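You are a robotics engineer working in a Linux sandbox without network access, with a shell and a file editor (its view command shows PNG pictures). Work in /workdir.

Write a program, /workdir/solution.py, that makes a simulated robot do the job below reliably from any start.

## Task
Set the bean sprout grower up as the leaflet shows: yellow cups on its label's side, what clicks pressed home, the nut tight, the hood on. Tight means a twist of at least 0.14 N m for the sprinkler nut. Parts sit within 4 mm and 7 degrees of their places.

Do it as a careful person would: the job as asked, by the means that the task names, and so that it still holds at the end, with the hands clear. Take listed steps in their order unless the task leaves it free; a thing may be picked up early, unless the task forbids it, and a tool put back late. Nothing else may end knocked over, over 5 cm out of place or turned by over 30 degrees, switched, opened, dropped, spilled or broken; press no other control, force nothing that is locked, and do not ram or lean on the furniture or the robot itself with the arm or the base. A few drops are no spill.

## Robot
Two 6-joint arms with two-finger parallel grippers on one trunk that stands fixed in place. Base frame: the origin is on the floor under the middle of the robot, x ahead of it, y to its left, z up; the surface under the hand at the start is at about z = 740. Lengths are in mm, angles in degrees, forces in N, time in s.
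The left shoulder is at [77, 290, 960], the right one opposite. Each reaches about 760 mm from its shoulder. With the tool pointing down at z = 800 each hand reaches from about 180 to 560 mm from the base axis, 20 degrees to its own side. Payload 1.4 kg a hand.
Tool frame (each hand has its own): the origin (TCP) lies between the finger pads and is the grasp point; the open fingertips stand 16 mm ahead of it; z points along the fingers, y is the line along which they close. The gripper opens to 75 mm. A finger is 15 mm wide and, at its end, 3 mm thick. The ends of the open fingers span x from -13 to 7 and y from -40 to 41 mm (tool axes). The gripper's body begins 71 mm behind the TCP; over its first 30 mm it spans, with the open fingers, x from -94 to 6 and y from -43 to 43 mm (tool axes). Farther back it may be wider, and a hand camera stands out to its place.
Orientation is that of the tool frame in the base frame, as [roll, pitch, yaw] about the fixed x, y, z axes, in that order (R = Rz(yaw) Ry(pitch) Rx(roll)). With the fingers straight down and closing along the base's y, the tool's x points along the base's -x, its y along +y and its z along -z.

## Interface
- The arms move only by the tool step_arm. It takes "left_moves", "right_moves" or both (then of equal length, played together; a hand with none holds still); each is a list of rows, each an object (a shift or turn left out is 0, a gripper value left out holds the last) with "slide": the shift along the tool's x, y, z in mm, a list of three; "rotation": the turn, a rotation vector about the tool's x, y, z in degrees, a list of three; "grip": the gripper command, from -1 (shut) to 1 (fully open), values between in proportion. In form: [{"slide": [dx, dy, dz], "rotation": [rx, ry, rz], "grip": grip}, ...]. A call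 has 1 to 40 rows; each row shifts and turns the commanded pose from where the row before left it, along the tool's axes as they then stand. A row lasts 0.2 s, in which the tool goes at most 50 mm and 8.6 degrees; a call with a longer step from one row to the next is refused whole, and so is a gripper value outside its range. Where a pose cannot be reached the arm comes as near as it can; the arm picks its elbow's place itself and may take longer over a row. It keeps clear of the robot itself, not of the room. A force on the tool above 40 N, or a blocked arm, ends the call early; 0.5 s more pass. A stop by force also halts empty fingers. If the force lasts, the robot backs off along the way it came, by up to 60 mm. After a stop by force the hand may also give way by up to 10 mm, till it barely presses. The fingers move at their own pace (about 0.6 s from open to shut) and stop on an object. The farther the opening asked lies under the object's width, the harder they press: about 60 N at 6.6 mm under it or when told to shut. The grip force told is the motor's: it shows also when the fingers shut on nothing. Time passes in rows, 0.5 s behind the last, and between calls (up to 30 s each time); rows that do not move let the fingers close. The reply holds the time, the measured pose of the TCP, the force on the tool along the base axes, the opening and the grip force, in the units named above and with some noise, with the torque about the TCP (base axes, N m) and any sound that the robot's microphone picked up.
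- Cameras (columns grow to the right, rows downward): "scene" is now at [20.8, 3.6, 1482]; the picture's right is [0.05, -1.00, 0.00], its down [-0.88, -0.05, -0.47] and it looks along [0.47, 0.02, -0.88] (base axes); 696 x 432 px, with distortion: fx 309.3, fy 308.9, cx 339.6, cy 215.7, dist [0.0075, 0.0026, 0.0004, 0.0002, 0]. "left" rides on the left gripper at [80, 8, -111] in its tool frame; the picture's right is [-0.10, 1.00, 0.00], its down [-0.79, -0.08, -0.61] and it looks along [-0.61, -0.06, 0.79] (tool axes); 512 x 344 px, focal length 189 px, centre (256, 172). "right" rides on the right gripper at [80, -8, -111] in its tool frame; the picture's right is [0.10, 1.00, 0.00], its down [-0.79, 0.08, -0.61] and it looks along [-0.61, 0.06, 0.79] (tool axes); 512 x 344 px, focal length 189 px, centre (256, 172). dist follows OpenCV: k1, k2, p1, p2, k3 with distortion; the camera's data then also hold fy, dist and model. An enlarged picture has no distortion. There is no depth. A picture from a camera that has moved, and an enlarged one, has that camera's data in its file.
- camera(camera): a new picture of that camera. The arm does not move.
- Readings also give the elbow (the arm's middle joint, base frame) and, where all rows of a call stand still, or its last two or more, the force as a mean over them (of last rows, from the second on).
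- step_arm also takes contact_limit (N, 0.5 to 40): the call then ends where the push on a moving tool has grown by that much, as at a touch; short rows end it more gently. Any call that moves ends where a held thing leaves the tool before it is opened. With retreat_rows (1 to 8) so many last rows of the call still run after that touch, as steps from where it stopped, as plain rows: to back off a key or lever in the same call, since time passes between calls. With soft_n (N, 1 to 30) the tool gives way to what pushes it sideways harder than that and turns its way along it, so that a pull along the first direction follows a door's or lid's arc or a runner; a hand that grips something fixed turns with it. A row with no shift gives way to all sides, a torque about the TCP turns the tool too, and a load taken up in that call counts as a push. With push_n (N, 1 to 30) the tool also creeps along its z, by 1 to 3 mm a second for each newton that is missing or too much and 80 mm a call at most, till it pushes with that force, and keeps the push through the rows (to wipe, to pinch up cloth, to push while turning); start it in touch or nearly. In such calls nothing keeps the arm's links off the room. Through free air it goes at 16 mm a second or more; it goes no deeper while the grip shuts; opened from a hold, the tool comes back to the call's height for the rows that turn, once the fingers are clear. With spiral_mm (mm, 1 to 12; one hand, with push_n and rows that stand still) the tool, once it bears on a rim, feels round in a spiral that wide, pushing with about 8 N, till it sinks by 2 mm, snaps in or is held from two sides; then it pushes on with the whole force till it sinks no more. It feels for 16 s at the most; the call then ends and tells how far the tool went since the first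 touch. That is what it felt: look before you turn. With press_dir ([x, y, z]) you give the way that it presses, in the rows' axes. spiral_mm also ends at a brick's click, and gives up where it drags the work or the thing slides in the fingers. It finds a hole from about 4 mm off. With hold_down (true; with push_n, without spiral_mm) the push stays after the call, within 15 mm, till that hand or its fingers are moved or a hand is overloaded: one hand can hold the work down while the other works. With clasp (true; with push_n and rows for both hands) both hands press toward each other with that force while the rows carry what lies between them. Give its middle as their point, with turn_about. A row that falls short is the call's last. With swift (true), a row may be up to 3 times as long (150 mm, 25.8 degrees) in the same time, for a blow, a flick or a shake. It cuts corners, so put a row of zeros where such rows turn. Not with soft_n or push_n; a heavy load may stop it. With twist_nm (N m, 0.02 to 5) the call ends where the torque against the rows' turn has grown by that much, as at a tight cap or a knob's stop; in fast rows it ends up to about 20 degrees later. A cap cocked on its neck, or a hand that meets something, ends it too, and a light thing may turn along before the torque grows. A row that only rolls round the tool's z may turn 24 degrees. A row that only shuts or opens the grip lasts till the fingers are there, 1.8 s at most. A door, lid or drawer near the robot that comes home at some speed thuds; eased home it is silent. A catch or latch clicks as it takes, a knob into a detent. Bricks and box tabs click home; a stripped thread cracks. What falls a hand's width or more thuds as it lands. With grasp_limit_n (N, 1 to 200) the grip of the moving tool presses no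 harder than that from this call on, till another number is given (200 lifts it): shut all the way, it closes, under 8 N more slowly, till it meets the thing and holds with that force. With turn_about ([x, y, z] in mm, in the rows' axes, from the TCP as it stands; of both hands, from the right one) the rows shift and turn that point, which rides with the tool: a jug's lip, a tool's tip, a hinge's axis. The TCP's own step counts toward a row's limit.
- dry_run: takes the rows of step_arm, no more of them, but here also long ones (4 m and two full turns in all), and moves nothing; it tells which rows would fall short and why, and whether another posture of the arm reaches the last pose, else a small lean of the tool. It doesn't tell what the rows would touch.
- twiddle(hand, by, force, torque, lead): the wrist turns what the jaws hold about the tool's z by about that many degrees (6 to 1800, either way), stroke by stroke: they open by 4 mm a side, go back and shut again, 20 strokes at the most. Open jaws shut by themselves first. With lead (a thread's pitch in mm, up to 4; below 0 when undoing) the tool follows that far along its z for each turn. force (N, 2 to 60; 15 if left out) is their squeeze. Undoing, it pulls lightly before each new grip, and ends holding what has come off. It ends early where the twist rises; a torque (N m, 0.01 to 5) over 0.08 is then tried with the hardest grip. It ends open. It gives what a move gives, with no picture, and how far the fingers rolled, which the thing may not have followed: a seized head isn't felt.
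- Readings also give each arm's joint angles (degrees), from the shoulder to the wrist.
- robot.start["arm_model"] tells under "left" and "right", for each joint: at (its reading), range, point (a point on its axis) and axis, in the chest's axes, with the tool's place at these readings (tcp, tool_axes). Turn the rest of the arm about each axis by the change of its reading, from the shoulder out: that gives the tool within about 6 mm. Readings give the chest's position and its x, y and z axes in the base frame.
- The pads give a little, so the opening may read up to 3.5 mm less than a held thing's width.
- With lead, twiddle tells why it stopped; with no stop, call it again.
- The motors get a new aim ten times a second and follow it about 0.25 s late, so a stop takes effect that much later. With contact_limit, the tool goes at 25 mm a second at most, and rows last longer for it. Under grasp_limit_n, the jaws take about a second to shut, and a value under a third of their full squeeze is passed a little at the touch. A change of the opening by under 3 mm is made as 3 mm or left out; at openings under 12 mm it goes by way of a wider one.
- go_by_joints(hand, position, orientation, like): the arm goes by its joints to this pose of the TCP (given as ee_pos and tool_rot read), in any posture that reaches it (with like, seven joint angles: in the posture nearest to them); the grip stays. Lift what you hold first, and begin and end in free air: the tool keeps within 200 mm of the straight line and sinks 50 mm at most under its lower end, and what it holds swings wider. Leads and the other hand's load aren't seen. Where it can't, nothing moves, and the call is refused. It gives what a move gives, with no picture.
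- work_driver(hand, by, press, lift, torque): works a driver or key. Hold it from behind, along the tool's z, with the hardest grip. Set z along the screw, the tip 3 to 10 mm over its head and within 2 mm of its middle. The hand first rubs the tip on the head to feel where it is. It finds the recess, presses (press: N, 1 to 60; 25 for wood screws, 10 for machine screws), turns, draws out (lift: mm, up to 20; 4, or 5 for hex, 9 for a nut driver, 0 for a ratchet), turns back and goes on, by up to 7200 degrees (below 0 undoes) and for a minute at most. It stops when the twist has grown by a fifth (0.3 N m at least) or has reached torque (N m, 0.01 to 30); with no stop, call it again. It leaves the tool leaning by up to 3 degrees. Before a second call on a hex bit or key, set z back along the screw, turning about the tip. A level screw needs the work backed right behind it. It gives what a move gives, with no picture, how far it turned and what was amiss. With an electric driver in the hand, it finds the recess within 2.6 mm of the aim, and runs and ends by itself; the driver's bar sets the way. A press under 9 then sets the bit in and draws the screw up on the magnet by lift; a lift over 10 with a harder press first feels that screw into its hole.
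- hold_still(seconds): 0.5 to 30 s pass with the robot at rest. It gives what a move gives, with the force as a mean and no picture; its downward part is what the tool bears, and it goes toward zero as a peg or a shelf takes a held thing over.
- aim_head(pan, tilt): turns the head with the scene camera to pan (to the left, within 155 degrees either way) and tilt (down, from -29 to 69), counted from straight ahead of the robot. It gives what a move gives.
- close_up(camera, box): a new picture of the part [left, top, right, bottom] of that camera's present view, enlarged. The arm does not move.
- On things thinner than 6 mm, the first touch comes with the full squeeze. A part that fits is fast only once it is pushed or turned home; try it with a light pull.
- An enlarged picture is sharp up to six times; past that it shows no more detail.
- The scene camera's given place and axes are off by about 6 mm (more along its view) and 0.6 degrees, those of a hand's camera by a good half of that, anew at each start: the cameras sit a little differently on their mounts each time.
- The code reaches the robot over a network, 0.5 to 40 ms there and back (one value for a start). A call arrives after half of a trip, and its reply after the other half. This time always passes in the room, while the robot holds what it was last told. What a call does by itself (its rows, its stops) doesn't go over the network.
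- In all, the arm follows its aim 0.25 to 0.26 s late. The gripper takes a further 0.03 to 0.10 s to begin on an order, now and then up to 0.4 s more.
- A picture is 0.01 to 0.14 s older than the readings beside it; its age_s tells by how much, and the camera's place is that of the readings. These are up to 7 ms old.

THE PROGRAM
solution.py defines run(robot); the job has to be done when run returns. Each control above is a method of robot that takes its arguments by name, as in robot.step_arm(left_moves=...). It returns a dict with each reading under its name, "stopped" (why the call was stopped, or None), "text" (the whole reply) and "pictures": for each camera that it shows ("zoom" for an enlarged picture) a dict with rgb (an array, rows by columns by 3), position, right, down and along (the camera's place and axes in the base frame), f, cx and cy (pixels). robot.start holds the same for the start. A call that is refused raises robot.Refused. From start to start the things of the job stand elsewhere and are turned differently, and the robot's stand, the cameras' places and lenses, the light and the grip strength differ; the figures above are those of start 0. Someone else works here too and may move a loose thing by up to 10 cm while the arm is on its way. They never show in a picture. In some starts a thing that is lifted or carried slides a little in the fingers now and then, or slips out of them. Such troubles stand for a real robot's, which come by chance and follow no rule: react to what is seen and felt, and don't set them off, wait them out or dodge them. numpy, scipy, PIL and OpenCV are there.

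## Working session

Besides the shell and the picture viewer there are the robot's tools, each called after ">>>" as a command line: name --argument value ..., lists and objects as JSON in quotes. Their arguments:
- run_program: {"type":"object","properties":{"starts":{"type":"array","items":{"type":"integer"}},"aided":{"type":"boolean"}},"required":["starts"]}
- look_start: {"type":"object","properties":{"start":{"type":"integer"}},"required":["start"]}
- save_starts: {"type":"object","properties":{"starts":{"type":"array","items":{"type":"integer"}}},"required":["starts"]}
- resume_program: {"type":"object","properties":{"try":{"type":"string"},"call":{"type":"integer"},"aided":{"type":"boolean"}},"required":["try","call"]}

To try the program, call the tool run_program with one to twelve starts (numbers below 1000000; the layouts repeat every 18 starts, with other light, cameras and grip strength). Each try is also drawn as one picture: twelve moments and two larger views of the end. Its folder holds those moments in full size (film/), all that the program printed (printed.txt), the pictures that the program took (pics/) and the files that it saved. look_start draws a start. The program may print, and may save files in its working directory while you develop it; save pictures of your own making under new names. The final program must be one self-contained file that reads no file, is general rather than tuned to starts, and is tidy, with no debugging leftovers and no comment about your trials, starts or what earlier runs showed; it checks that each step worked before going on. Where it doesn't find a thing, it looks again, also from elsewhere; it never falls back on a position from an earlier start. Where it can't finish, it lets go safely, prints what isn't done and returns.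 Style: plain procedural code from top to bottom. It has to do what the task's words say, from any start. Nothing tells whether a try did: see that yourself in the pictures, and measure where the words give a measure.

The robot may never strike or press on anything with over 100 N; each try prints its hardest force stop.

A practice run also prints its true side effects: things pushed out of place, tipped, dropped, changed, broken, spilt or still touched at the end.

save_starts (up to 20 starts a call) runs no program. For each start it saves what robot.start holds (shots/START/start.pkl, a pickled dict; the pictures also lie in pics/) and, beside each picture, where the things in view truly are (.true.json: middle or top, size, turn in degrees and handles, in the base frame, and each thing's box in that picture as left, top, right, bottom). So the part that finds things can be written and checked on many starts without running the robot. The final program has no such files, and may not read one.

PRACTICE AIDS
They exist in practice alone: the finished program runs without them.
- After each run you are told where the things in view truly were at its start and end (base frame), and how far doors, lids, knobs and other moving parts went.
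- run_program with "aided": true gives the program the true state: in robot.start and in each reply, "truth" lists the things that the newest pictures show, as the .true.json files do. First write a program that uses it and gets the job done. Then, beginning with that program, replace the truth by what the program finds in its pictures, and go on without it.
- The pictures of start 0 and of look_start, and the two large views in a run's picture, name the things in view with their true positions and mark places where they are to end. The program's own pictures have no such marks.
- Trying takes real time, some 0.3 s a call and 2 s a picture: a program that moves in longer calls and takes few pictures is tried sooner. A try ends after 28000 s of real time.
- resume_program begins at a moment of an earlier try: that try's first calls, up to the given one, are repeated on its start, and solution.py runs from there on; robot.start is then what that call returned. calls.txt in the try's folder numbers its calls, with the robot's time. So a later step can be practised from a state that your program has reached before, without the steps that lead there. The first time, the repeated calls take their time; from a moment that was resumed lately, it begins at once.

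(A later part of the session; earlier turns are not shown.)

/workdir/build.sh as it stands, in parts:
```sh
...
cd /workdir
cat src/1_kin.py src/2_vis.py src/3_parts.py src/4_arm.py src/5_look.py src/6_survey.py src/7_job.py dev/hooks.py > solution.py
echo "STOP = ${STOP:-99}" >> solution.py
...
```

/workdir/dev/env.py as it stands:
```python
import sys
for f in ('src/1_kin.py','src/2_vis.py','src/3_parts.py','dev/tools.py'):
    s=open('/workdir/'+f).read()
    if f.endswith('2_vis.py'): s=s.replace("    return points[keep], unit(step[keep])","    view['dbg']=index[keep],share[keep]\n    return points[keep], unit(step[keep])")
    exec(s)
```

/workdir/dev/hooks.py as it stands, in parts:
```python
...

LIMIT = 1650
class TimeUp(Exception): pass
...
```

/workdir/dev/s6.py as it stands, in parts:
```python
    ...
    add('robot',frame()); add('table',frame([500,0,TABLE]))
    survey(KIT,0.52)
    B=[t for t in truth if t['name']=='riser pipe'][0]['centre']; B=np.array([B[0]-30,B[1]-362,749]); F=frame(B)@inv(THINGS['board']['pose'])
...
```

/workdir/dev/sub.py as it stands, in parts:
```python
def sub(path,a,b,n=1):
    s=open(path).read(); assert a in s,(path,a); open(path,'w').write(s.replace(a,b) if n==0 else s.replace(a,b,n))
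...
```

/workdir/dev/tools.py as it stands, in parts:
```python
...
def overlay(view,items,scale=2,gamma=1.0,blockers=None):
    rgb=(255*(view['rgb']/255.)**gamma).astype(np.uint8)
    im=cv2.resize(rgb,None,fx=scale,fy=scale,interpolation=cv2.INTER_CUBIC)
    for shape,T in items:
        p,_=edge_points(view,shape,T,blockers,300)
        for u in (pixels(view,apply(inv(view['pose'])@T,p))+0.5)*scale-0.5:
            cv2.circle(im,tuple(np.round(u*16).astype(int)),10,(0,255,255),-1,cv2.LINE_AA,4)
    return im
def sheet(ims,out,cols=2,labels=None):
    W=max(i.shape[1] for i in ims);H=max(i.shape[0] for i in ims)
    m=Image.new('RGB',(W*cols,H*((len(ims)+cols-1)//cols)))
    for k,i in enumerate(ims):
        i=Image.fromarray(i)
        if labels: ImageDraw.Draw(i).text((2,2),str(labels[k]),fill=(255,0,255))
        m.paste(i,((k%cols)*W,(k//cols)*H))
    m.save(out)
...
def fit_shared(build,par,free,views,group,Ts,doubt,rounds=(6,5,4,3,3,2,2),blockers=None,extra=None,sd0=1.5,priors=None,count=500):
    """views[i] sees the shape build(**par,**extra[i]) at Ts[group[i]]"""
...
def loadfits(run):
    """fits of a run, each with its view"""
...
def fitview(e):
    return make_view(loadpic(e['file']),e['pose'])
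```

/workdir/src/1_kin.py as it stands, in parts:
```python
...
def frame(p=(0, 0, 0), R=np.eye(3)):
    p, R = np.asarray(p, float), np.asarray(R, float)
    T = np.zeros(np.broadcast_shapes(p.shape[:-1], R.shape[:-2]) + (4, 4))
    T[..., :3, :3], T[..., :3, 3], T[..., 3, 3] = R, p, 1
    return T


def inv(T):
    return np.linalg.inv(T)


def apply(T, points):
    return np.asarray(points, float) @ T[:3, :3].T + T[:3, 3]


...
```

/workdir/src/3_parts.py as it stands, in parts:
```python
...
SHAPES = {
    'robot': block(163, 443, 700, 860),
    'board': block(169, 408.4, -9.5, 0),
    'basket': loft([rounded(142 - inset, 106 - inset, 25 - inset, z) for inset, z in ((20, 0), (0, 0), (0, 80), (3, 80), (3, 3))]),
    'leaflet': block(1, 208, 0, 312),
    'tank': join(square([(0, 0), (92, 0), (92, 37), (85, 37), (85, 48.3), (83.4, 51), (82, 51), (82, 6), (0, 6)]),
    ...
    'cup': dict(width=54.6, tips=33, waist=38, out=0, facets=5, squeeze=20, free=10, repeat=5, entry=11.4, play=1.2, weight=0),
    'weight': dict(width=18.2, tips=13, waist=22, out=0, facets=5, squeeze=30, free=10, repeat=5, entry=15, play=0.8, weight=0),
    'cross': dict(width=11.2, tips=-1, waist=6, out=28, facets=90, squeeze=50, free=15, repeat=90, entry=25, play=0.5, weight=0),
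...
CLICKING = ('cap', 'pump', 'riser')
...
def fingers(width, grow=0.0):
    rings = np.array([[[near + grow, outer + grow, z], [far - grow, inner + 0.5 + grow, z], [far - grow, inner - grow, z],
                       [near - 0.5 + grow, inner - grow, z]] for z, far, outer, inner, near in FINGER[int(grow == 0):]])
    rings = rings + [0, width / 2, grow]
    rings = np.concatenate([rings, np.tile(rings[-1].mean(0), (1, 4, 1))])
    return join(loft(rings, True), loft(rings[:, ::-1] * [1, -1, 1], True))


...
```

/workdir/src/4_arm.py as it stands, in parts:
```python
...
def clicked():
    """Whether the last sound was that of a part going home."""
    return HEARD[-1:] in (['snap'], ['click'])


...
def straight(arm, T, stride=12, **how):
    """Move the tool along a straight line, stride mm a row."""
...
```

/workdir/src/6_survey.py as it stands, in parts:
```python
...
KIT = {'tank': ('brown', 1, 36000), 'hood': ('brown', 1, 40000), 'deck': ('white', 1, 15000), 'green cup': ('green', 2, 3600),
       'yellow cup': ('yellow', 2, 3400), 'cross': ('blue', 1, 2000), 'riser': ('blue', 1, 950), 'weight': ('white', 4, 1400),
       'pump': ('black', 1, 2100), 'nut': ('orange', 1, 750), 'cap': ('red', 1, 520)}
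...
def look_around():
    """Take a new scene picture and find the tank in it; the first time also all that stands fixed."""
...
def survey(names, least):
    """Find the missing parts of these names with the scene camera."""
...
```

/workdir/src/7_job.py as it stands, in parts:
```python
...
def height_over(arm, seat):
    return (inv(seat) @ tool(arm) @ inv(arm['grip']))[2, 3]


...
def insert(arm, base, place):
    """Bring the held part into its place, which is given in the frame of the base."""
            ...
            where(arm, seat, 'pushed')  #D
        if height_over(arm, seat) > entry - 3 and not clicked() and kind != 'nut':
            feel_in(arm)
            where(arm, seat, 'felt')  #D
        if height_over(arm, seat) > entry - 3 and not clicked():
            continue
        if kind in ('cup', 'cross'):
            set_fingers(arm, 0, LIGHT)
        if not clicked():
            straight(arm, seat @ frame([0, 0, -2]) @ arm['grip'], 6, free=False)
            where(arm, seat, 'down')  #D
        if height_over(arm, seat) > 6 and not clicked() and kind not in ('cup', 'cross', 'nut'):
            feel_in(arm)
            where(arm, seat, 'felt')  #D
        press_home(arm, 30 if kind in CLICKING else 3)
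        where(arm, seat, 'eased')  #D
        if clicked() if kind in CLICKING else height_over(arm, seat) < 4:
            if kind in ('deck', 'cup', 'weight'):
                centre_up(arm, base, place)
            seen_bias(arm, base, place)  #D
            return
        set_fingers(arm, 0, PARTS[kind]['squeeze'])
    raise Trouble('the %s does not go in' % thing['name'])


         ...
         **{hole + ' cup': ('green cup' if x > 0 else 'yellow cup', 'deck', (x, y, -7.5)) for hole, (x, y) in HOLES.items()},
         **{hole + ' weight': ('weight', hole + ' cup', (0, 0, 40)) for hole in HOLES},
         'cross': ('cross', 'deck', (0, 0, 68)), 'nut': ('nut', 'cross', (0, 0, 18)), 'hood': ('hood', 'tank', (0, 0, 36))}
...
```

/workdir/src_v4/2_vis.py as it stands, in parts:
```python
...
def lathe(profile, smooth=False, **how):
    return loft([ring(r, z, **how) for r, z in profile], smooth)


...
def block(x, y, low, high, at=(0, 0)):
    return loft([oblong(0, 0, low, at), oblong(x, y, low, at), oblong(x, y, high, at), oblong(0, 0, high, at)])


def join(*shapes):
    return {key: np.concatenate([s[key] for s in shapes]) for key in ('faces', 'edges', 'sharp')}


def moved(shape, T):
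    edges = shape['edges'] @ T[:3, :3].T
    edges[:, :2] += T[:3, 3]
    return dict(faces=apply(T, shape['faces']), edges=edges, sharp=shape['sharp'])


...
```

```bash
cd /workdir; cat > dev/r4.py <<'E'
exec(open('dev/env.py').read())
def hf(a): return apply(a['tool'], join(fingers(a['width'], 0.8), block(50, 52, -101, -58, (-42, 0)))['faces'])
def build(r,t,r1,h1,r2,h2,h3,r4,h4,z):
    w=join(lathe([(0, 0), (r, 0), (r, t), (0, t)]), lathe([(0, t), (r1, t), (r1, h1), (r2, h2), (r2, h3), (r4, h4), (0, h4+.6)], True, sides=20))
    return join(SHAPES['cup'],moved(w,frame([0,0,z])))
V=[];B=[];P=[];D=[]
for run in sorted(glob.glob('runs/040_*')):
    F=loadfits(run)
    for n,e in F.items():
        if e['tag']=='placed':
            T=e['T']; cups=[t for k,t in e['things'].items() if t[0]=='cup' and t[2] and np.linalg.norm(t[1][:2,3]-T[:2,3])<6 and 33<T[2,3]-t[1][2,3]<48]
            if cups and e['score']>0.5:
                D.append((inv(cups[0][1])@T)[:3,3])
                if len(D)%2: continue
                V.append(fitview(e)); P.append(cups[0][1]); B.append(np.concatenate([hf(a) for a in e['arms'].values()]+[apply(t[1],SHAPES[t[0]]['faces']) for t in e['things'].values() if t[2] and t is not cups[0]]))
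print(np.mean(D,0),np.std(D,0),len(V))
par=dict(r=23,t=2.5,r1=7.1,h1=12.6,r2=9.1,h2=18.3,h3=27,r4=5,h4=30.4,z=40)
par,Ts=fit_shared(build,par,['r','t','r1','h1','r2','h2','h3','r4','h4'],V,range(len(V)),[T.copy() for T in P],[1,1,1,.5,.5,.5],blockers=B,count=700)
print(np.mean([(inv(a)@b)[:3,3] for a,b in zip(P,Ts)],0))
sheet([overlay(v,[(build(**par),T)],1,0.7,b) for v,T,b in zip(V,Ts,B)][:6],'/tmp/m.png',3)
E
python3 dev/r4.py; grep -h -E "\] (eased) |=====" runs/040_*/trace.txt | awk '/=====/{s=$NF;next} {gsub(/[][]/," "); z[s]=z[s]" "$6} END{for(k in z) print k":"z[k]}'
```

```text
[ 0.22 -0.49 41.85] [1.29 1.42 1.05] 21
r=23.20(0.12) t=3.96(0.15) r1=6.67(0.11) h1=12.45(0.69) r2=9.37(0.11) h2=19.73(0.64) h3=27.99(0.50) r4=7.48(0.35) h4=31.01(0.30) score 0.61 min 0.29
[ 0.14 -0.02 -0.44]
cross: -1.88 -2.03 0.98 -0.45 0.75 8.57 3.33 18.8 0.16 -1.59 16.51 -0.76
cap: 1.28 1.61 1.1 1.55 1.34 -0.28 1.62 0.81 1.05 1.2 1.27 0.75
nut: 0.23 0.61 1.77 0.68 2.5 1.36 1.5 1.39 1.89
weight: 0.84 2.54 2.44 2.8 2.13 2.63 2.23 4.08 3.47 1.85 1.39 1.38 0.98 2.22 1.82 2.02 1.54 3.75 0.93 1.87 2.09 2.99 1.1 2.55 3.29 2.51 2.24 1.98 2.53 0.63 2.3 1.8 3.88 1.55 0.96 1.64 2.06 1.41 1.15 1.65 1.55
pump: 0.77 0.05 0.9 0.5 0.04 1.29 2.06 0.9 0.94 0.83 -0.37 0.55
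riser: -1.97 -3.64 -0.46 -0.11 -2.21 -0.6 0.2 -1.51 -2.29 -0.07 -0.47 -1.82
deck: 2.16 2.36 2. 1.49 1.58 1.96 2.45 2.37 0.35 1.56 0.84 1.22
cup: -0.52 0.61 0.67 0.25 -0.48 3.43 -0.19 0.13 0.62 -1.09 0.06 -0.36 -0.33 -0.06 -0.79 -1.94 -0.5 0.23 0.01 -1.68 0.65 0.53 0.27 0.73 0.38 -1.55 0.39 0.39 0.2 -0.4 0.63 -0.29 0.23 -1. 2.32 -0.32 0.25 -0.32 0.27 0.56 -0.04 0.11 -0.57 0.69 -1.24
```

View /tmp/m.png

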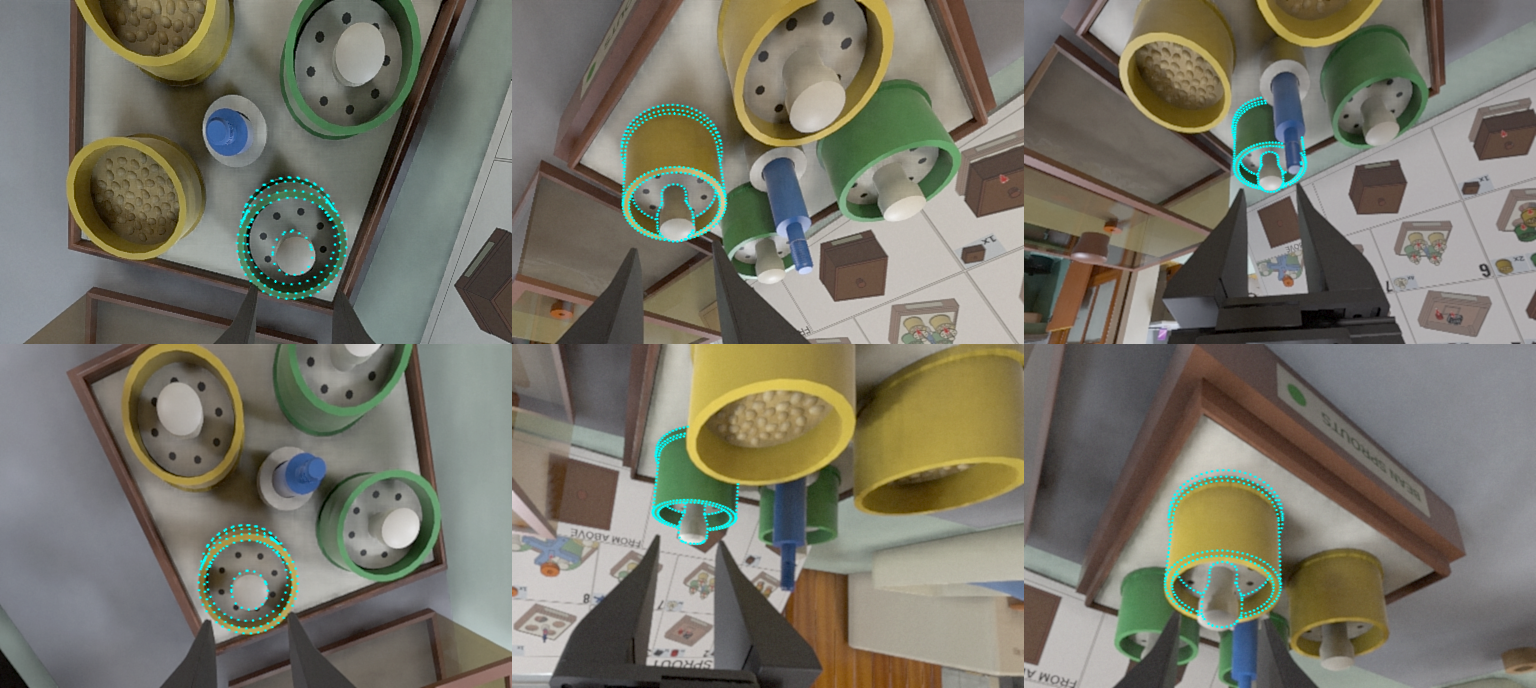

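```bash
cd /workdir; cat > /tmp/e.py <<'E'
import sys; sys.path.insert(0,'dev')
from sub import *
P='src/3_parts.py'; J='src/7_job.py'
sub(J,"hole + ' cup', (0, 0, 40))","hole + ' cup', (0, 0, 41.5))")
sub(P,"repeat=5, entry=15,","repeat=5, entry=13.5,")
sub(J,'''        if not clicked():
            straight(arm, seat @ frame([0, 0, -2])''','''        if not clicked() and (kind in CLICKING or height_over(arm, seat) > 4):
            straight(arm, seat @ frame([0, 0, -2])''')
sub(J,"else height_over(arm, seat) < 4:","else height_over(arm, seat) < (entry - 6 if kind == 'cross' else 4):      # the cross slides on by itself")
sub('dev/hooks.py',"LIMIT = 1650","LIMIT = 1800")
sub('dev/s6.py',"    survey(KIT,0.52)","    look_around(); survey(KIT,0.52)")
E
python3 /tmp/e.py; ./build.sh; sed -n '/^def insert/,/^def seated/p' src/7_job.py; (for i in $(seq 1 40); do sleep 120; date; top -b -n1 | head -12 | tail -10; done > /tmp/top.log 2>&1 &) 
```

```text
def insert(arm, base, place):
    """Bring the held part into its place, which is given in the frame of the base."""
    thing = arm['held']
    kind, entry = thing['kind'], PARTS[thing['kind']]['entry']
    travel(arm, base['pose'] @ place @ frame([0, 0, entry + 22]) @ arm['grip'])
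    check_load(arm)
    sight_grower(arm, outline(THINGS['tank']))
    arm['tried'].append(base['pose'] @ place @ arm['grip'])
    for farther in (0, 0, -1.2, 1.2, -2.4, 2.4):        # along the camera's view, where it judges least well
        goal = base['pose'] @ place @ arm['grip']
        if gaps(goal[None], hand_balls(arm['hand'], arm['width']), in_the_way(arm)).min() < -1.5:
            raise Trouble('the %s has slid too far in the fingers' % thing['name'])
        listen_anew()
        poise(arm, base['pose'] @ place, entry, 6.5)
        seat = look_at_work(arm, base) @ place
        mouth = apply(seat, [0, 0, entry])
        line_up(arm, mouth + farther * unit((mouth - (tool(arm) @ arm['mount'])[:3, 3]) * [1, 1, 0]), PARTS[kind]['play'])
        lower(arm, mouth[2] - 9)
        where(arm, seat, 'lowered')  #D
        if height_over(arm, seat) > entry - 4:
            press_home(arm, 3)
            where(arm, seat, 'pushed')  #D
        if height_over(arm, seat) > entry - 3 and not clicked() and kind != 'nut':
            feel_in(arm)
            where(arm, seat, 'felt')  #D
        if height_over(arm, seat) > entry - 3 and not clicked():
            continue
        if kind in ('cup', 'cross'):
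            set_fingers(arm, 0, LIGHT)
        if not clicked() and (kind in CLICKING or height_over(arm, seat) > 4):
            straight(arm, seat @ frame([0, 0, -2]) @ arm['grip'], 6, free=False)
            where(arm, seat, 'down')  #D
        if height_over(arm, seat) > 6 and not clicked() and kind not in ('cup', 'cross', 'nut'):
            feel_in(arm)
            where(arm, seat, 'felt')  #D
        press_home(arm, 30 if kind in CLICKING else 3)
        where(arm, seat, 'eased')  #D
        if clicked() if kind in CLICKING else height_over(arm, seat) < (entry - 6 if kind == 'cross' else 4):      # the cross slides on by itself
            if kind in ('deck', 'cup', 'weight'):
                centre_up(arm, base, place)
            seen_bias(arm, base, place)  #D
            return
        set_fingers(arm, 0, PARTS[kind]['squeeze'])
    raise Trouble('the %s does not go in' % thing['name'])


def seated(view, kind, seat, blockers, reach=6):
```

>>> run_program --starts '[54,56,57,60,62,63,64,66,67,69,70,71]'

```text
start 54: the program ran to its end; ended at 1256 s after 761 calls; force stops 0; side effects: none; picture: runs/044_start54/film.png
truly, at the start (base frame, mm): cup deck middle [451.0, 197.0, 764.0], turned -90.0 degrees; soybean cup middle [287.0, 322.0, 776.0], turned -100.0 degrees; bean weight middle [305.0, 155.0, 764.0], turned -90.0 degrees; soybean cup middle [329.0, -155.0, 776.0], turned 39.0 degrees; bean weight middle [243.0, 77.0, 763.0], turned -180.0 degrees; mung bean cup middle [306.0, -241.0, 776.0], turned -90.0 degrees; bean weight middle [255.0, 2.0, 764.0], turned 113.0 degrees; mung bean cup middle [305.0, 240.0, 776.0], turned -90.0 degrees; bean weight middle [305.0, -76.0, 764.0], turned -90.0 degrees; sprinkler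 cross middle [305.0, -355.0, 762.0], turned -90.0 degrees; smoked hood middle [480.0, -222.0, 813.0], turned -90.0 degrees; drain cap middle [515.0, -393.0, 759.0], turned -2.0 degrees; water pump middle [505.0, 402.0, 764.0], turned 162.0 degrees; riser pipe middle [450.0, 362.0, 802.0], turned -90.0 degrees; sprinkler nut middle [450.0, -389.0, 756.0], turned 2.0 degrees; grey sprouter board middle [420.0, 0.0, 754.0], turned -90.0 degrees
truly, at the end (base frame, mm): cup deck middle [479.0, -1.0, 804.0], turned -90.0 degrees; soybean cup middle [438.0, 41.0, 809.0], turned -142.0 degrees; bean weight middle [518.0, 39.0, 837.0], turned -94.0 degrees; soybean cup middle [438.0, -42.0, 809.0], turned 57.0 degrees; bean weight middle [437.0, 41.0, 837.0], turned -106.0 degrees; mung bean cup middle [518.0, -42.0, 809.0], turned -144.0 degrees; bean weight middle [519.0, -42.0, 837.0], turned 65.0 degrees; mung bean cup middle [518.0, 39.0, 809.0], turned -38.0 degrees; bean weight middle [439.0, -41.0, 837.0], turned -102.0 degrees; sprinkler cross middle [480.0, -1.0, 862.0], turned -88.0 degrees; smoked hood middle [479.0, -2.0, 849.0], turned -90.0 degrees; drain cap middle [480.0, -48.0, 765.0], turned -37.0 degrees; water pump middle [480.0, 0.0, 770.0], turned 90.0 degrees; riser pipe middle [480.0, 0.0, 829.0], turned -147.0 degrees; sprinkler nut middle [480.0, 0.0, 875.0], turned -90.0 degrees
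nut: the right arm was stopped: stopped in row 9 (right hand): the held thing left the tool; the commanded pose is now the measured one

start 56: the program ran to its end; ended at 1188 s after 708 calls; force stops 0; side effects: none; picture: runs/044_start56/film.png
truly, at the start (base frame, mm): cup deck middle [430.0, 275.0, 764.0], turned -90.0 degrees; soybean cup middle [248.0, 513.0, 767.0], turned 109.0 degrees; bean weight middle [190.0, 109.0, 762.0], turned -10.0 degrees; soybean cup middle [290.0, -107.0, 776.0], turned -90.0 degrees; bean weight middle [207.0, -115.0, 764.0], turned 30.0 degrees; mung bean cup middle [255.0, -200.0, 776.0], turned -90.0 degrees; bean weight middle [206.0, 38.0, 764.0], turned -160.0 degrees; mung bean cup middle [255.0, 238.0, 776.0], turned 104.0 degrees; bean weight middle [255.0, -26.0, 764.0], turned -90.0 degrees; sprinkler cross middle [255.0, -305.0, 762.0], turned -90.0 degrees; smoked hood middle [430.0, -172.0, 813.0], turned -90.0 degrees; drain cap middle [378.0, -436.0, 751.0], turned 41.0 degrees; water pump middle [276.0, 320.0, 764.0], turned -8.0 degrees; riser pipe middle [400.0, 412.0, 802.0], turned -90.0 degrees; sprinkler nut middle [447.0, -303.0, 756.0], turned 75.0 degrees; grey sprouter board middle [370.0, 50.0, 754.0], turned -90.0 degrees
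truly, at the end (base frame, mm): cup deck middle [430.0, 49.0, 804.0], turned 180.0 degrees; soybean cup middle [388.0, 91.0, 809.0], turned 6.0 degrees; bean weight middle [186.0, 110.0, 761.0], turned -11.0 degrees; soybean cup middle [390.0, 9.0, 809.0], turned -175.0 degrees; bean weight middle [468.0, 89.0, 837.0], turned 78.0 degrees; mung bean cup middle [469.0, 89.0, 809.0], turned -116.0 degrees; bean weight middle [389.0, 90.0, 837.0], turned -177.0 degrees; mung bean cup middle [468.0, 9.0, 809.0], turned 132.0 degrees; bean weight middle [467.0, 10.0, 837.0], turned -119.0 degrees; sprinkler cross middle [255.0, -305.0, 762.0], turned -90.0 degrees; smoked hood middle [430.0, -172.0, 813.0], turned -90.0 degrees; drain cap middle [430.0, 2.0, 765.0], turned -16.0 degrees; water pump middle [430.0, 50.0, 770.0], turned -90.0 degrees; riser pipe middle [430.0, 50.0, 829.0], turned -140.0 degrees; sprinkler nut middle [447.0, -303.0, 756.0], turned 75.0 degrees; blue shorts middle [569.0, 592.0, 777.0], its own corners (two of the hem, then the upper outer ends) [[559.0, 546.0, 745.0], [689.0, 555.0, 745.0], [687.0, 660.0, 750.0], [539.0, 685.0, 746.0]], the middle of its top edge [645.0, 612.0, 745.0], 18% lying open
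deck: the deck does not sit right
near right weight: no hand can take the weight
near right weight: no hand can take the weight
near right weight: no hand can take the weight
near right weight: no hand can take the weight
near right weight: no hand can take the weight
near right weight: no free way for the right arm
near right weight: no hand can take the weight
near right weight: no hand can take the weight
near right weight: no hand can take the weight
near right weight: no hand can take the weight
near right weight: no hand can take the weight
near right weight: no hand can take the weight
Not done: near right weight, cross, nut, hood

start 57: the program ran to its end; ended at 1537 s after 756 calls; force stops 0; side effects: none; picture: runs/044_start57/film.png
truly, at the start (base frame, mm): cup deck middle [430.0, 225.0, 764.0], turned -90.0 degrees; soybean cup middle [302.0, 496.0, 767.0], turned 22.0 degrees; bean weight middle [211.0, 149.0, 764.0], turned 101.0 degrees; soybean cup middle [255.0, -160.0, 776.0], turned -90.0 degrees; bean weight middle [255.0, 78.0, 764.0], turned -90.0 degrees; mung bean cup middle [255.0, -250.0, 776.0], turned -90.0 degrees; bean weight middle [255.0, 1.0, 764.0], turned -90.0 degrees; mung bean cup middle [336.0, 402.0, 776.0], turned -180.0 degrees; bean weight middle [191.0, -84.0, 762.0], turned -148.0 degrees; sprinkler cross middle [255.0, -355.0, 762.0], turned -90.0 degrees; smoked hood middle [430.0, -222.0, 813.0], turned -90.0 degrees; drain cap middle [487.0, -431.0, 751.0], turned 179.0 degrees; water pump middle [510.0, 381.0, 764.0], turned -134.0 degrees; riser pipe middle [400.0, 362.0, 802.0], turned -90.0 degrees; sprinkler nut middle [335.0, -420.0, 751.0], turned 1.0 degrees; grey sprouter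 board middle [370.0, 0.0, 754.0], turned -90.0 degrees
truly, at the end (base frame, mm): cup deck middle [429.0, 0.0, 804.0], turned -90.0 degrees; soybean cup middle [389.0, 41.0, 809.0], turned -61.0 degrees; bean weight middle [389.0, 42.0, 837.0], turned 75.0 degrees; soybean cup middle [389.0, -41.0, 809.0], turned -115.0 degrees; bean weight middle [469.0, 40.0, 837.0], turned -51.0 degrees; mung bean cup middle [468.0, 40.0, 809.0], turned -103.0 degrees; bean weight middle [469.0, -41.0, 837.0], turned -133.0 degrees; mung bean cup middle [469.0, -40.0, 809.0], turned 118.0 degrees; bean weight middle [190.0, -84.0, 762.0], turned -148.0 degrees; sprinkler cross middle [255.0, -355.0, 762.0], turned -90.0 degrees; smoked hood middle [430.0, -222.0, 813.0], turned -90.0 degrees; drain cap middle [430.0, -48.0, 765.0], turned -4.0 degrees; water pump middle [430.0, 0.0, 770.0], turned -180.0 degrees; riser pipe middle [430.0, 0.0, 829.0], turned -141.0 degrees; sprinkler nut middle [335.0, -420.0, 751.0], turned 1.0 degrees; blue shorts middle [570.0, 541.0, 777.0], its own corners (two of the hem, then the upper outer ends) [[559.0, 496.0, 745.0], [689.0, 505.0, 745.0], [688.0, 609.0, 750.0], [540.0, 635.0, 746.0]], the middle of its top edge [645.0, 562.0, 745.0], 18% lying open
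near right weight: no hand can take the weight
near right weight: no hand can take the weight
near right weight: no hand can take the weight
near right weight: no hand can take the weight
near right weight: no hand can take the weight
near right weight: no hand can take the weight
near right weight: no hand can take the weight
near right weight: no hand can take the weight
near right weight: no hand can take the weight
near right weight: no hand can take the weight
near right weight: no hand can take the weight
near right weight: no hand can take the weight
Not done: near right weight, cross, nut, hood

start 60: the program ran to its end; ended at 1509 s after 937 calls; force stops 0; side effects: none; picture: runs/044_start60/film.png
truly, at the start (base frame, mm): cup deck middle [552.0, 195.0, 764.0], turned -95.0 degrees; soybean cup middle [432.0, 363.0, 776.0], turned 115.0 degrees; bean weight middle [375.0, 152.0, 764.0], turned 31.0 degrees; soybean cup middle [405.0, -160.0, 776.0], turned -90.0 degrees; bean weight middle [379.0, 74.0, 764.0], turned -141.0 degrees; mung bean cup middle [405.0, -250.0, 776.0], turned -90.0 degrees; bean weight middle [405.0, 1.0, 764.0], turned -90.0 degrees; mung bean cup middle [405.0, 240.0, 776.0], turned -90.0 degrees; bean weight middle [404.0, -90.0, 764.0], turned -168.0 degrees; sprinkler cross middle [405.0, -355.0, 762.0], turned -90.0 degrees; smoked hood middle [580.0, -222.0, 813.0], turned -90.0 degrees; drain cap middle [662.0, -402.0, 759.0], turned -57.0 degrees; water pump middle [661.0, 387.0, 764.0], turned -128.0 degrees; riser pipe middle [550.0, 362.0, 802.0], turned -90.0 degrees; sprinkler nut middle [561.0, -405.0, 756.0], turned -29.0 degrees
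truly, at the end (base frame, mm): cup deck middle [580.0, 1.0, 804.0], turned -90.0 degrees; soybean cup middle [540.0, 42.0, 809.0], turned 79.0 degrees; bean weight middle [540.0, 43.0, 837.0], turned 35.0 degrees; soybean cup middle [539.0, -38.0, 809.0], turned -78.0 degrees; bean weight middle [620.0, 39.0, 837.0], turned -137.0 degrees; mung bean cup middle [619.0, -39.0, 809.0], turned -81.0 degrees; bean weight middle [620.0, -38.0, 837.0], turned -109.0 degrees; mung bean cup middle [619.0, 39.0, 809.0], turned -144.0 degrees; bean weight middle [539.0, -37.0, 837.0], turned -166.0 degrees; sprinkler cross middle [581.0, 0.0, 862.0], turned 92.0 degrees; smoked hood middle [579.0, 2.0, 849.0], turned -90.0 degrees; water pump middle [580.0, 0.0, 770.0], turned -180.0 degrees; riser pipe middle [580.0, 0.0, 829.0], turned -64.0 degrees; sprinkler nut middle [580.0, 0.0, 875.0], turned -45.0 degrees
drain cap: the cap is not seen in the fingers
nut: the right arm was stopped: stopped in row 14 (right hand): the held thing left the tool; the commanded pose is now the measured one
nut: the right arm was stopped: stopped in row 12 (right hand): the held thing left the tool; the commanded pose is now the measured one
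nut: the right arm was stopped: stopped in row 14 (right hand): the held thing left the tool; the commanded pose is now the measured one
nut: the right arm was stopped: stopped in row 9 (right hand): the held thing left the tool; the commanded pose is now the measured one

start 62: the program ran to its end; ended at 1205 s after 735 calls; force stops 0; side effects: none; picture: runs/044_start62/film.png
truly, at the start (base frame, mm): cup deck middle [430.0, 225.0, 764.0], turned -90.0 degrees; soybean cup middle [286.0, 468.0, 767.0], turned 56.0 degrees; bean weight middle [244.0, 168.0, 764.0], turned 8.0 degrees; soybean cup middle [288.0, -171.0, 776.0], turned -87.0 degrees; bean weight middle [208.0, 77.0, 764.0], turned -12.0 degrees; mung bean cup middle [255.0, -250.0, 776.0], turned -90.0 degrees; bean weight middle [291.0, -3.0, 764.0], turned -113.0 degrees; mung bean cup middle [255.0, 240.0, 776.0], turned -90.0 degrees; bean weight middle [215.0, -45.0, 764.0], turned -89.0 degrees; sprinkler cross middle [255.0, -355.0, 762.0], turned -90.0 degrees; smoked hood middle [430.0, -222.0, 813.0], turned -90.0 degrees; drain cap middle [356.0, -356.0, 759.0], turned -52.0 degrees; water pump middle [392.0, 426.0, 760.0], turned 22.0 degrees; riser pipe middle [400.0, 362.0, 802.0], turned -90.0 degrees; sprinkler nut middle [446.0, -377.0, 756.0], turned -57.0 degrees; grey sprouter board middle [370.0, 0.0, 754.0], turned -90.0 degrees
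truly, at the end (base frame, mm): cup deck middle [429.0, 0.0, 804.0], turned -90.0 degrees; soybean cup middle [388.0, 39.0, 809.0], turned -30.0 degrees; bean weight middle [467.0, 41.0, 837.0], turned 40.0 degrees; soybean cup middle [389.0, -41.0, 809.0], turned 180.0 degrees; bean weight middle [389.0, 39.0, 837.0], turned -89.0 degrees; mung bean cup middle [468.0, -40.0, 809.0], turned -77.0 degrees; bean weight middle [467.0, -41.0, 837.0], turned -140.0 degrees; mung bean cup middle [468.0, 40.0, 809.0], turned -100.0 degrees; bean weight middle [390.0, -42.0, 837.0], turned -100.0 degrees; sprinkler cross middle [431.0, 0.0, 862.0], turned -177.0 degrees; smoked hood middle [429.0, 0.0, 849.0], turned -90.0 degrees; drain cap middle [430.0, -48.0, 765.0], turned 55.0 degrees; water pump middle [430.0, 0.0, 770.0], turned 0.0 degrees; riser pipe middle [430.0, 0.0, 829.0], turned 45.0 degrees; sprinkler nut middle [430.0, 0.0, 875.0], turned 50.0 degrees; blue shorts middle [569.0, 542.0, 777.0], its own corners (two of the hem, then the upper outer ends) [[559.0, 496.0, 745.0], [689.0, 505.0, 745.0], [687.0, 610.0, 750.0], [539.0, 635.0, 746.0]], the middle of its top edge [645.0, 562.0, 745.0], 18% lying open
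nut: the left arm was stopped: stopped in row 21 (left hand): the held thing left the tool; the commanded pose is now the measured one
nut: the left arm was stopped: stopped in row 8 (left hand): the held thing left the tool; the commanded pose is now the measured one

start 63: the program ran to its end; ended at 1217 s after 721 calls; force stops 0; side effects: none; picture: runs/044_start63/film.png
truly, at the start (base frame, mm): cup deck middle [430.0, 125.0, 764.0], turned -90.0 degrees; soybean cup middle [304.0, 370.0, 767.0], turned -95.0 degrees; bean weight middle [306.0, 67.0, 764.0], turned 12.0 degrees; soybean cup middle [255.0, -260.0, 776.0], turned -90.0 degrees; bean weight middle [288.0, -15.0, 764.0], turned -141.0 degrees; mung bean cup middle [255.0, -350.0, 776.0], turned -90.0 degrees; bean weight middle [255.0, -99.0, 764.0], turned -90.0 degrees; mung bean cup middle [255.0, 140.0, 776.0], turned -90.0 degrees; bean weight middle [255.0, -176.0, 764.0], turned -90.0 degrees; sprinkler cross middle [255.0, -455.0, 762.0], turned -90.0 degrees; smoked hood middle [430.0, -322.0, 813.0], turned -90.0 degrees; drain cap middle [454.0, -535.0, 751.0], turned -13.0 degrees; water pump middle [467.0, 272.0, 764.0], turned 46.0 degrees; riser pipe middle [400.0, 262.0, 802.0], turned -90.0 degrees; sprinkler nut middle [386.0, -521.0, 750.0], turned 130.0 degrees; sprouter tank middle [430.0, -100.0, 774.0], turned -90.0 degrees
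truly, at the end (base frame, mm): cup deck middle [429.0, -101.0, 804.0], turned -90.0 degrees; soybean cup middle [388.0, -60.0, 809.0], turned 174.0 degrees; bean weight middle [388.0, -61.0, 837.0], turned 3.0 degrees; soybean cup middle [388.0, -142.0, 809.0], turned -118.0 degrees; bean weight middle [469.0, -59.0, 837.0], turned 175.0 degrees; mung bean cup middle [469.0, -140.0, 809.0], turned -21.0 degrees; bean weight middle [388.0, -142.0, 837.0], turned -130.0 degrees; mung bean cup middle [468.0, -60.0, 809.0], turned -106.0 degrees; bean weight middle [469.0, -139.0, 837.0], turned -135.0 degrees; sprinkler cross middle [430.0, -101.0, 862.0], turned 93.0 degrees; smoked hood middle [430.0, -99.0, 849.0], turned -90.0 degrees; water pump middle [430.0, -100.0, 770.0], turned 0.0 degrees; riser pipe middle [430.0, -100.0, 829.0], turned -42.0 degrees; sprinkler nut middle [430.0, -100.0, 875.0], turned 166.0 degrees; blue shorts middle [570.0, 441.0, 777.0], its own corners (two of the hem, then the upper outer ends) [[559.0, 396.0, 745.0], [689.0, 405.0, 745.0], [688.0, 509.0, 750.0], [539.0, 535.0, 746.0]], the middle of its top edge [645.0, 462.0, 745.0], 18% lying open

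start 64: the program ran to its end; ended at 1476 s after 890 calls; force stops 0; side effects: none; picture: runs/044_start64/film.png
truly, at the start (base frame, mm): cup deck middle [530.0, 225.0, 764.0], turned -90.0 degrees; soybean cup middle [334.0, 343.0, 776.0], turned -81.0 degrees; bean weight middle [289.0, 89.0, 762.0], turned 115.0 degrees; soybean cup middle [355.0, -160.0, 776.0], turned -90.0 degrees; bean weight middle [375.0, 85.0, 764.0], turned -145.0 degrees; mung bean cup middle [355.0, -250.0, 776.0], turned -90.0 degrees; bean weight middle [340.0, -4.0, 764.0], turned -171.0 degrees; mung bean cup middle [360.0, 219.0, 776.0], turned 20.0 degrees; bean weight middle [378.0, -84.0, 764.0], turned -85.0 degrees; sprinkler cross middle [355.0, -355.0, 762.0], turned -90.0 degrees; smoked hood middle [530.0, -222.0, 813.0], turned -90.0 degrees; drain cap middle [440.0, -404.0, 759.0], turned 111.0 degrees; water pump middle [442.0, 433.0, 759.0], turned 70.0 degrees; riser pipe middle [500.0, 362.0, 802.0], turned -90.0 degrees; sprinkler nut middle [606.0, -394.0, 756.0], turned 27.0 degrees; grey sprouter board middle [470.0, 0.0, 754.0], turned -90.0 degrees
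truly, at the end (base frame, mm): cup deck middle [531.0, 0.0, 804.0], turned -90.0 degrees; soybean cup middle [491.0, 40.0, 809.0], turned -123.0 degrees; bean weight middle [570.0, -42.0, 837.0], turned -25.0 degrees; soybean cup middle [489.0, -39.0, 809.0], turned -89.0 degrees; bean weight middle [492.0, 41.0, 837.0], turned -143.0 degrees; mung bean cup middle [571.0, -41.0, 809.0], turned -124.0 degrees; bean weight middle [571.0, 40.0, 837.0], turned -126.0 degrees; mung bean cup middle [572.0, 41.0, 809.0], turned -31.0 degrees; bean weight middle [488.0, -39.0, 837.0], turned -95.0 degrees; sprinkler cross middle [530.0, 1.0, 862.0], turned 93.0 degrees; smoked hood middle [529.0, 1.0, 849.0], turned -90.0 degrees; water pump middle [530.0, 0.0, 770.0], turned -1.0 degrees; riser pipe middle [530.0, 0.0, 829.0], turned 24.0 degrees; sprinkler nut middle [530.0, 0.0, 875.0], turned 86.0 degrees
nut: the right arm was stopped: stopped in row 18 (right hand): the held thing left the tool; the commanded pose is now the measured one
nut: the right arm was stopped: stopped in row 8 (right hand): the held thing left the tool; the commanded pose is now the measured one
nut: the nut and the cross are not seen on the riser
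nut: the right arm was stopped: stopped in row 18 (right hand): the held thing left the tool; the commanded pose is now the measured one
nut: the right arm was stopped: stopped in row 7 (right hand): the held thing left the tool; the commanded pose is now the measured one
nut: the right arm was stopped: stopped in row 13 (right hand): the held thing left the tool; the commanded pose is now the measured one

start 66: the program ran to its end; ended at 1211 s after 720 calls; force stops 0; side effects: none; picture: runs/044_start66/film.png
truly, at the start (base frame, mm): cup deck middle [480.0, 175.0, 764.0], turned -90.0 degrees; soybean cup middle [380.0, 320.0, 776.0], turned -64.0 degrees; bean weight middle [344.0, 108.0, 764.0], turned -91.0 degrees; soybean cup middle [305.0, -210.0, 776.0], turned -90.0 degrees; bean weight middle [242.0, 28.0, 762.0], turned 164.0 degrees; mung bean cup middle [305.0, -300.0, 776.0], turned -90.0 degrees; bean weight middle [315.0, -47.0, 764.0], turned 96.0 degrees; mung bean cup middle [294.0, 202.0, 776.0], turned -81.0 degrees; bean weight middle [279.0, -115.0, 764.0], turned -96.0 degrees; sprinkler cross middle [305.0, -405.0, 762.0], turned -90.0 degrees; smoked hood middle [480.0, -272.0, 813.0], turned -90.0 degrees; drain cap middle [403.0, -426.0, 759.0], turned 158.0 degrees; water pump middle [604.0, 309.0, 760.0], turned 173.0 degrees; riser pipe middle [450.0, 312.0, 802.0], turned -90.0 degrees; sprinkler nut middle [522.0, -423.0, 756.0], turned 162.0 degrees; grey sprouter board middle [420.0, -50.0, 754.0], turned -90.0 degrees
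truly, at the end (base frame, mm): cup deck middle [480.0, -51.0, 804.0], turned -90.0 degrees; soybean cup middle [439.0, -11.0, 809.0], turned -110.0 degrees; bean weight middle [520.0, -13.0, 837.0], turned -81.0 degrees; soybean cup middle [439.0, -92.0, 809.0], turned -93.0 degrees; bean weight middle [439.0, -12.0, 837.0], turned 15.0 degrees; mung bean cup middle [519.0, -92.0, 809.0], turned -122.0 degrees; bean weight middle [519.0, -91.0, 837.0], turned 78.0 degrees; mung bean cup middle [519.0, -12.0, 809.0], turned -125.0 degrees; bean weight middle [440.0, -92.0, 837.0], turned -121.0 degrees; sprinkler cross middle [480.0, -49.0, 862.0], turned -178.0 degrees; smoked hood middle [480.0, -51.0, 849.0], turned -90.0 degrees; drain cap middle [480.0, -98.0, 765.0], turned 134.0 degrees; riser pipe middle [480.0, -50.0, 829.0], turned 36.0 degrees; sprinkler nut middle [480.0, -50.0, 875.0], turned -103.0 degrees
nut: the right arm was stopped: stopped in row 15 (right hand): the held thing left the tool; the commanded pose is now the measured one
nut: the right arm was stopped: stopped in row 6 (right hand): the held thing left the tool; the commanded pose is now the measured one

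start 67: the program ran to its end; ended at 1372 s after 822 calls; force stops 0; side effects: none; picture: runs/044_start67/film.png
truly, at the start (base frame, mm): cup deck middle [430.0, 225.0, 764.0], turned -90.0 degrees; soybean cup middle [311.0, 369.0, 776.0], turned -49.0 degrees; bean weight middle [255.0, 155.0, 764.0], turned -90.0 degrees; soybean cup middle [255.0, -160.0, 776.0], turned -90.0 degrees; bean weight middle [299.0, 61.0, 764.0], turned 170.0 degrees; mung bean cup middle [255.0, -250.0, 776.0], turned -90.0 degrees; bean weight middle [213.0, -8.0, 764.0], turned -80.0 degrees; mung bean cup middle [305.0, 225.0, 776.0], turned -87.0 degrees; bean weight middle [292.0, -79.0, 764.0], turned -40.0 degrees; sprinkler cross middle [255.0, -355.0, 762.0], turned -90.0 degrees; smoked hood middle [430.0, -222.0, 813.0], turned -90.0 degrees; drain cap middle [348.0, -391.0, 759.0], turned 5.0 degrees; water pump middle [598.0, 379.0, 755.0], turned 88.0 degrees; riser pipe middle [400.0, 362.0, 802.0], turned -90.0 degrees; sprinkler nut middle [476.0, -421.0, 750.0], turned -122.0 degrees; grey sprouter board middle [370.0, 0.0, 754.0], turned -90.0 degrees
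truly, at the end (base frame, mm): cup deck middle [429.0, 0.0, 804.0], turned -90.0 degrees; soybean cup middle [389.0, 39.0, 809.0], turned -104.0 degrees; bean weight middle [471.0, 39.0, 837.0], turned -71.0 degrees; soybean cup middle [389.0, -41.0, 809.0], turned -101.0 degrees; bean weight middle [389.0, 40.0, 837.0], turned 173.0 degrees; mung bean cup middle [470.0, 39.0, 809.0], turned -118.0 degrees; bean weight middle [389.0, -43.0, 837.0], turned -79.0 degrees; mung bean cup middle [470.0, -39.0, 809.0], turned -82.0 degrees; bean weight middle [469.0, -38.0, 837.0], turned -50.0 degrees; sprinkler cross middle [431.0, 0.0, 862.0], turned 4.0 degrees; smoked hood middle [429.0, -1.0, 849.0], turned -90.0 degrees; water pump middle [430.0, 0.0, 770.0], turned 90.0 degrees; riser pipe middle [430.0, 0.0, 829.0], turned 57.0 degrees; sprinkler nut middle [430.0, 0.0, 875.0], turned 49.0 degrees; blue shorts middle [570.0, 541.0, 777.0], its own corners (two of the hem, then the upper outer ends) [[559.0, 496.0, 745.0], [689.0, 505.0, 745.0], [688.0, 609.0, 750.0], [540.0, 635.0, 746.0]], the middle of its top edge [645.0, 562.0, 745.0], 18% lying open
nut: the left arm was stopped: stopped in row 5 (left hand): the held thing left the tool; the commanded pose is now the measured one
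nut: the left arm was stopped: stopped in row 7 (left hand): the held thing left the tool; the commanded pose is now the measured one
nut: the nut and the cross are not seen on the riser
nut: the nut and the cross are not seen on the riser
nut: the left arm was stopped: stopped in row 5 (left hand): the held thing left the tool; the commanded pose is now the measured one
nut: the left arm was stopped: stopped in row 17 (left hand): the held thing left the tool; the commanded pose is now the measured one
nut: the left arm was stopped: stopped in row 19 (left hand): the held thing left the tool; the commanded pose is now the measured one

start 69: the program ran to its end; ended at 1610 s after 960 calls; force stops 0; side effects: none; picture: runs/044_start69/film.png
truly, at the start (base frame, mm): cup deck middle [530.0, 175.0, 764.0], turned -90.0 degrees; soybean cup middle [348.0, 258.0, 776.0], turned 114.0 degrees; bean weight middle [328.0, 137.0, 764.0], turned 99.0 degrees; soybean cup middle [366.0, -183.0, 776.0], turned -93.0 degrees; bean weight middle [355.0, 28.0, 764.0], turned -90.0 degrees; mung bean cup middle [355.0, -300.0, 776.0], turned -90.0 degrees; bean weight middle [291.0, -51.0, 762.0], turned 157.0 degrees; mung bean cup middle [439.0, 318.0, 776.0], turned -3.0 degrees; bean weight middle [386.0, -51.0, 764.0], turned -45.0 degrees; sprinkler cross middle [355.0, -405.0, 762.0], turned -90.0 degrees; smoked hood middle [530.0, -272.0, 813.0], turned -90.0 degrees; drain cap middle [502.0, -504.0, 750.0], turned 37.0 degrees; water pump middle [420.0, 411.0, 755.0], turned -95.0 degrees; riser pipe middle [500.0, 312.0, 802.0], turned -90.0 degrees; sprinkler nut middle [550.0, -470.0, 751.0], turned 61.0 degrees; grey sprouter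 board middle [470.0, -50.0, 754.0], turned -90.0 degrees
truly, at the end (base frame, mm): cup deck middle [529.0, -51.0, 804.0], turned -90.0 degrees; soybean cup middle [490.0, -12.0, 809.0], turned 79.0 degrees; bean weight middle [489.0, -11.0, 837.0], turned 89.0 degrees; soybean cup middle [488.0, -89.0, 809.0], turned -82.0 degrees; bean weight middle [568.0, -13.0, 837.0], turned -135.0 degrees; mung bean cup middle [569.0, -91.0, 809.0], turned -107.0 degrees; bean weight middle [487.0, -89.0, 837.0], turned -89.0 degrees; mung bean cup middle [568.0, -12.0, 809.0], turned -86.0 degrees; bean weight middle [568.0, -91.0, 837.0], turned -62.0 degrees; sprinkler cross middle [529.0, -50.0, 862.0], turned 179.0 degrees; smoked hood middle [530.0, -51.0, 849.0], turned -91.0 degrees; drain cap middle [530.0, -98.0, 765.0], turned 9.0 degrees; water pump middle [530.0, -50.0, 770.0], turned -90.0 degrees; riser pipe middle [530.0, -50.0, 829.0], turned 108.0 degrees; sprinkler nut middle [530.0, -50.0, 875.0], turned -124.0 degrees
nut: the right arm was stopped: stopped in row 7 (right hand): the held thing left the tool; the commanded pose is now the measured one
nut: the right arm was stopped: stopped in row 15 (right hand): the held thing left the tool; the commanded pose is now the measured one
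nut: the right arm was stopped: stopped in row 13 (right hand): the held thing left the tool; the commanded pose is now the measured one
nut: the right arm was stopped: stopped in row 13 (right hand): the held thing left the tool; the commanded pose is now the measured one
nut: the right arm was stopped: stopped in row 12 (right hand): the held thing left the tool; the commanded pose is now the measured one
nut: the right arm was stopped: stopped in row 18 (right hand): the held thing left the tool; the commanded pose is now the measured one

start 70: the program ran to its end; ended at 1377 s after 817 calls; force stops 0; side effects: none; picture: runs/044_start70/film.png
truly, at the start (base frame, mm): cup deck middle [530.0, 275.0, 764.0], turned -90.0 degrees; soybean cup middle [428.0, 451.0, 776.0], turned 107.0 degrees; bean weight middle [292.0, 229.0, 762.0], turned 5.0 degrees; soybean cup middle [375.0, -108.0, 776.0], turned -118.0 degrees; bean weight middle [329.0, 147.0, 764.0], turned 135.0 degrees; mung bean cup middle [355.0, -200.0, 776.0], turned -90.0 degrees; bean weight middle [395.0, 60.0, 764.0], turned 100.0 degrees; mung bean cup middle [396.0, 346.0, 776.0], turned -118.0 degrees; bean weight middle [355.0, -26.0, 764.0], turned -90.0 degrees; sprinkler cross middle [355.0, -305.0, 762.0], turned -90.0 degrees; smoked hood middle [530.0, -172.0, 813.0], turned -90.0 degrees; drain cap middle [571.0, -322.0, 759.0], turned -36.0 degrees; water pump middle [745.0, 306.0, 755.0], turned -147.0 degrees; riser pipe middle [500.0, 412.0, 802.0], turned -90.0 degrees; sprinkler nut middle [524.0, -345.0, 756.0], turned -99.0 degrees; grey sprouter board middle [470.0, 50.0, 754.0], turned -90.0 degrees
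truly, at the end (base frame, mm): cup deck middle [529.0, 50.0, 804.0], turned -90.0 degrees; soybean cup middle [488.0, 92.0, 809.0], turned 56.0 degrees; bean weight middle [487.0, 92.0, 837.0], turned -122.0 degrees; soybean cup middle [488.0, 11.0, 809.0], turned -39.0 degrees; bean weight middle [489.0, 10.0, 837.0], turned 129.0 degrees; mung bean cup middle [568.0, 8.0, 809.0], turned -33.0 degrees; bean weight middle [569.0, 90.0, 837.0], turned 117.0 degrees; mung bean cup middle [568.0, 89.0, 809.0], turned -97.0 degrees; bean weight middle [568.0, 10.0, 837.0], turned -99.0 degrees; sprinkler cross middle [529.0, 50.0, 862.0], turned -89.0 degrees; smoked hood middle [529.0, 49.0, 849.0], turned -90.0 degrees; drain cap middle [530.0, 2.0, 765.0], turned -63.0 degrees; riser pipe middle [530.0, 50.0, 829.0], turned -155.0 degrees; sprinkler nut middle [530.0, 50.0, 875.0], turned 161.0 degrees
near right cup: the right arm was stopped: stopped in row 6 (right hand): the held thing left the tool; the commanded pose is now the measured one
nut: the left arm was stopped: stopped in row 9 (left hand): the held thing left the tool; the commanded pose is now the measured one

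start 71: the program ran to its end; ended at 1634 s after 910 calls; force stops 0; side effects: none; picture: runs/044_start71/film.png
truly, at the start (base frame, mm): cup deck middle [530.0, 275.0, 764.0], turned -90.0 degrees; soybean cup middle [338.0, 365.0, 776.0], turned -67.0 degrees; bean weight middle [313.0, 271.0, 764.0], turned -62.0 degrees; soybean cup middle [355.0, -110.0, 776.0], turned -90.0 degrees; bean weight middle [355.0, 128.0, 764.0], turned -90.0 degrees; mung bean cup middle [355.0, -200.0, 776.0], turned -90.0 degrees; bean weight middle [304.0, 2.0, 764.0], turned 15.0 degrees; mung bean cup middle [442.0, 481.0, 772.0], turned 21.0 degrees; bean weight middle [371.0, -34.0, 764.0], turned -87.0 degrees; sprinkler cross middle [355.0, -305.0, 762.0], turned -90.0 degrees; smoked hood middle [530.0, -172.0, 813.0], turned -90.0 degrees; drain cap middle [583.0, -313.0, 759.0], turned -94.0 degrees; water pump middle [737.0, 425.0, 755.0], turned -20.0 degrees; riser pipe middle [500.0, 412.0, 802.0], turned -90.0 degrees; sprinkler nut middle [590.0, -371.0, 751.0], turned -152.0 degrees
truly, at the end (base frame, mm): cup deck middle [530.0, 51.0, 804.0], turned -90.0 degrees; soybean cup middle [490.0, 91.0, 809.0], turned -103.0 degrees; bean weight middle [490.0, 91.0, 837.0], turned -71.0 degrees; soybean cup middle [489.0, 12.0, 809.0], turned -87.0 degrees; bean weight middle [488.0, 12.0, 837.0], turned -97.0 degrees; mung bean cup middle [570.0, 92.0, 809.0], turned -102.0 degrees; bean weight middle [571.0, 91.0, 837.0], turned 48.0 degrees; mung bean cup middle [569.0, 11.0, 809.0], turned -93.0 degrees; bean weight middle [568.0, 11.0, 837.0], turned -92.0 degrees; sprinkler cross middle [531.0, 50.0, 862.0], turned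 93.0 degrees; smoked hood middle [531.0, 49.0, 849.0], turned -90.0 degrees; water pump middle [531.0, 51.0, 770.0], turned 0.0 degrees; riser pipe middle [531.0, 51.0, 829.0], turned -64.0 degrees; sprinkler nut middle [531.0, 51.0, 875.0], turned -30.0 degrees
drain cap: the cap is not seen in the fingers
cross: the cross does not go in
nut: the left arm was stopped: stopped in row 15 (left hand): the held thing left the tool; the commanded pose is now the measured one
```

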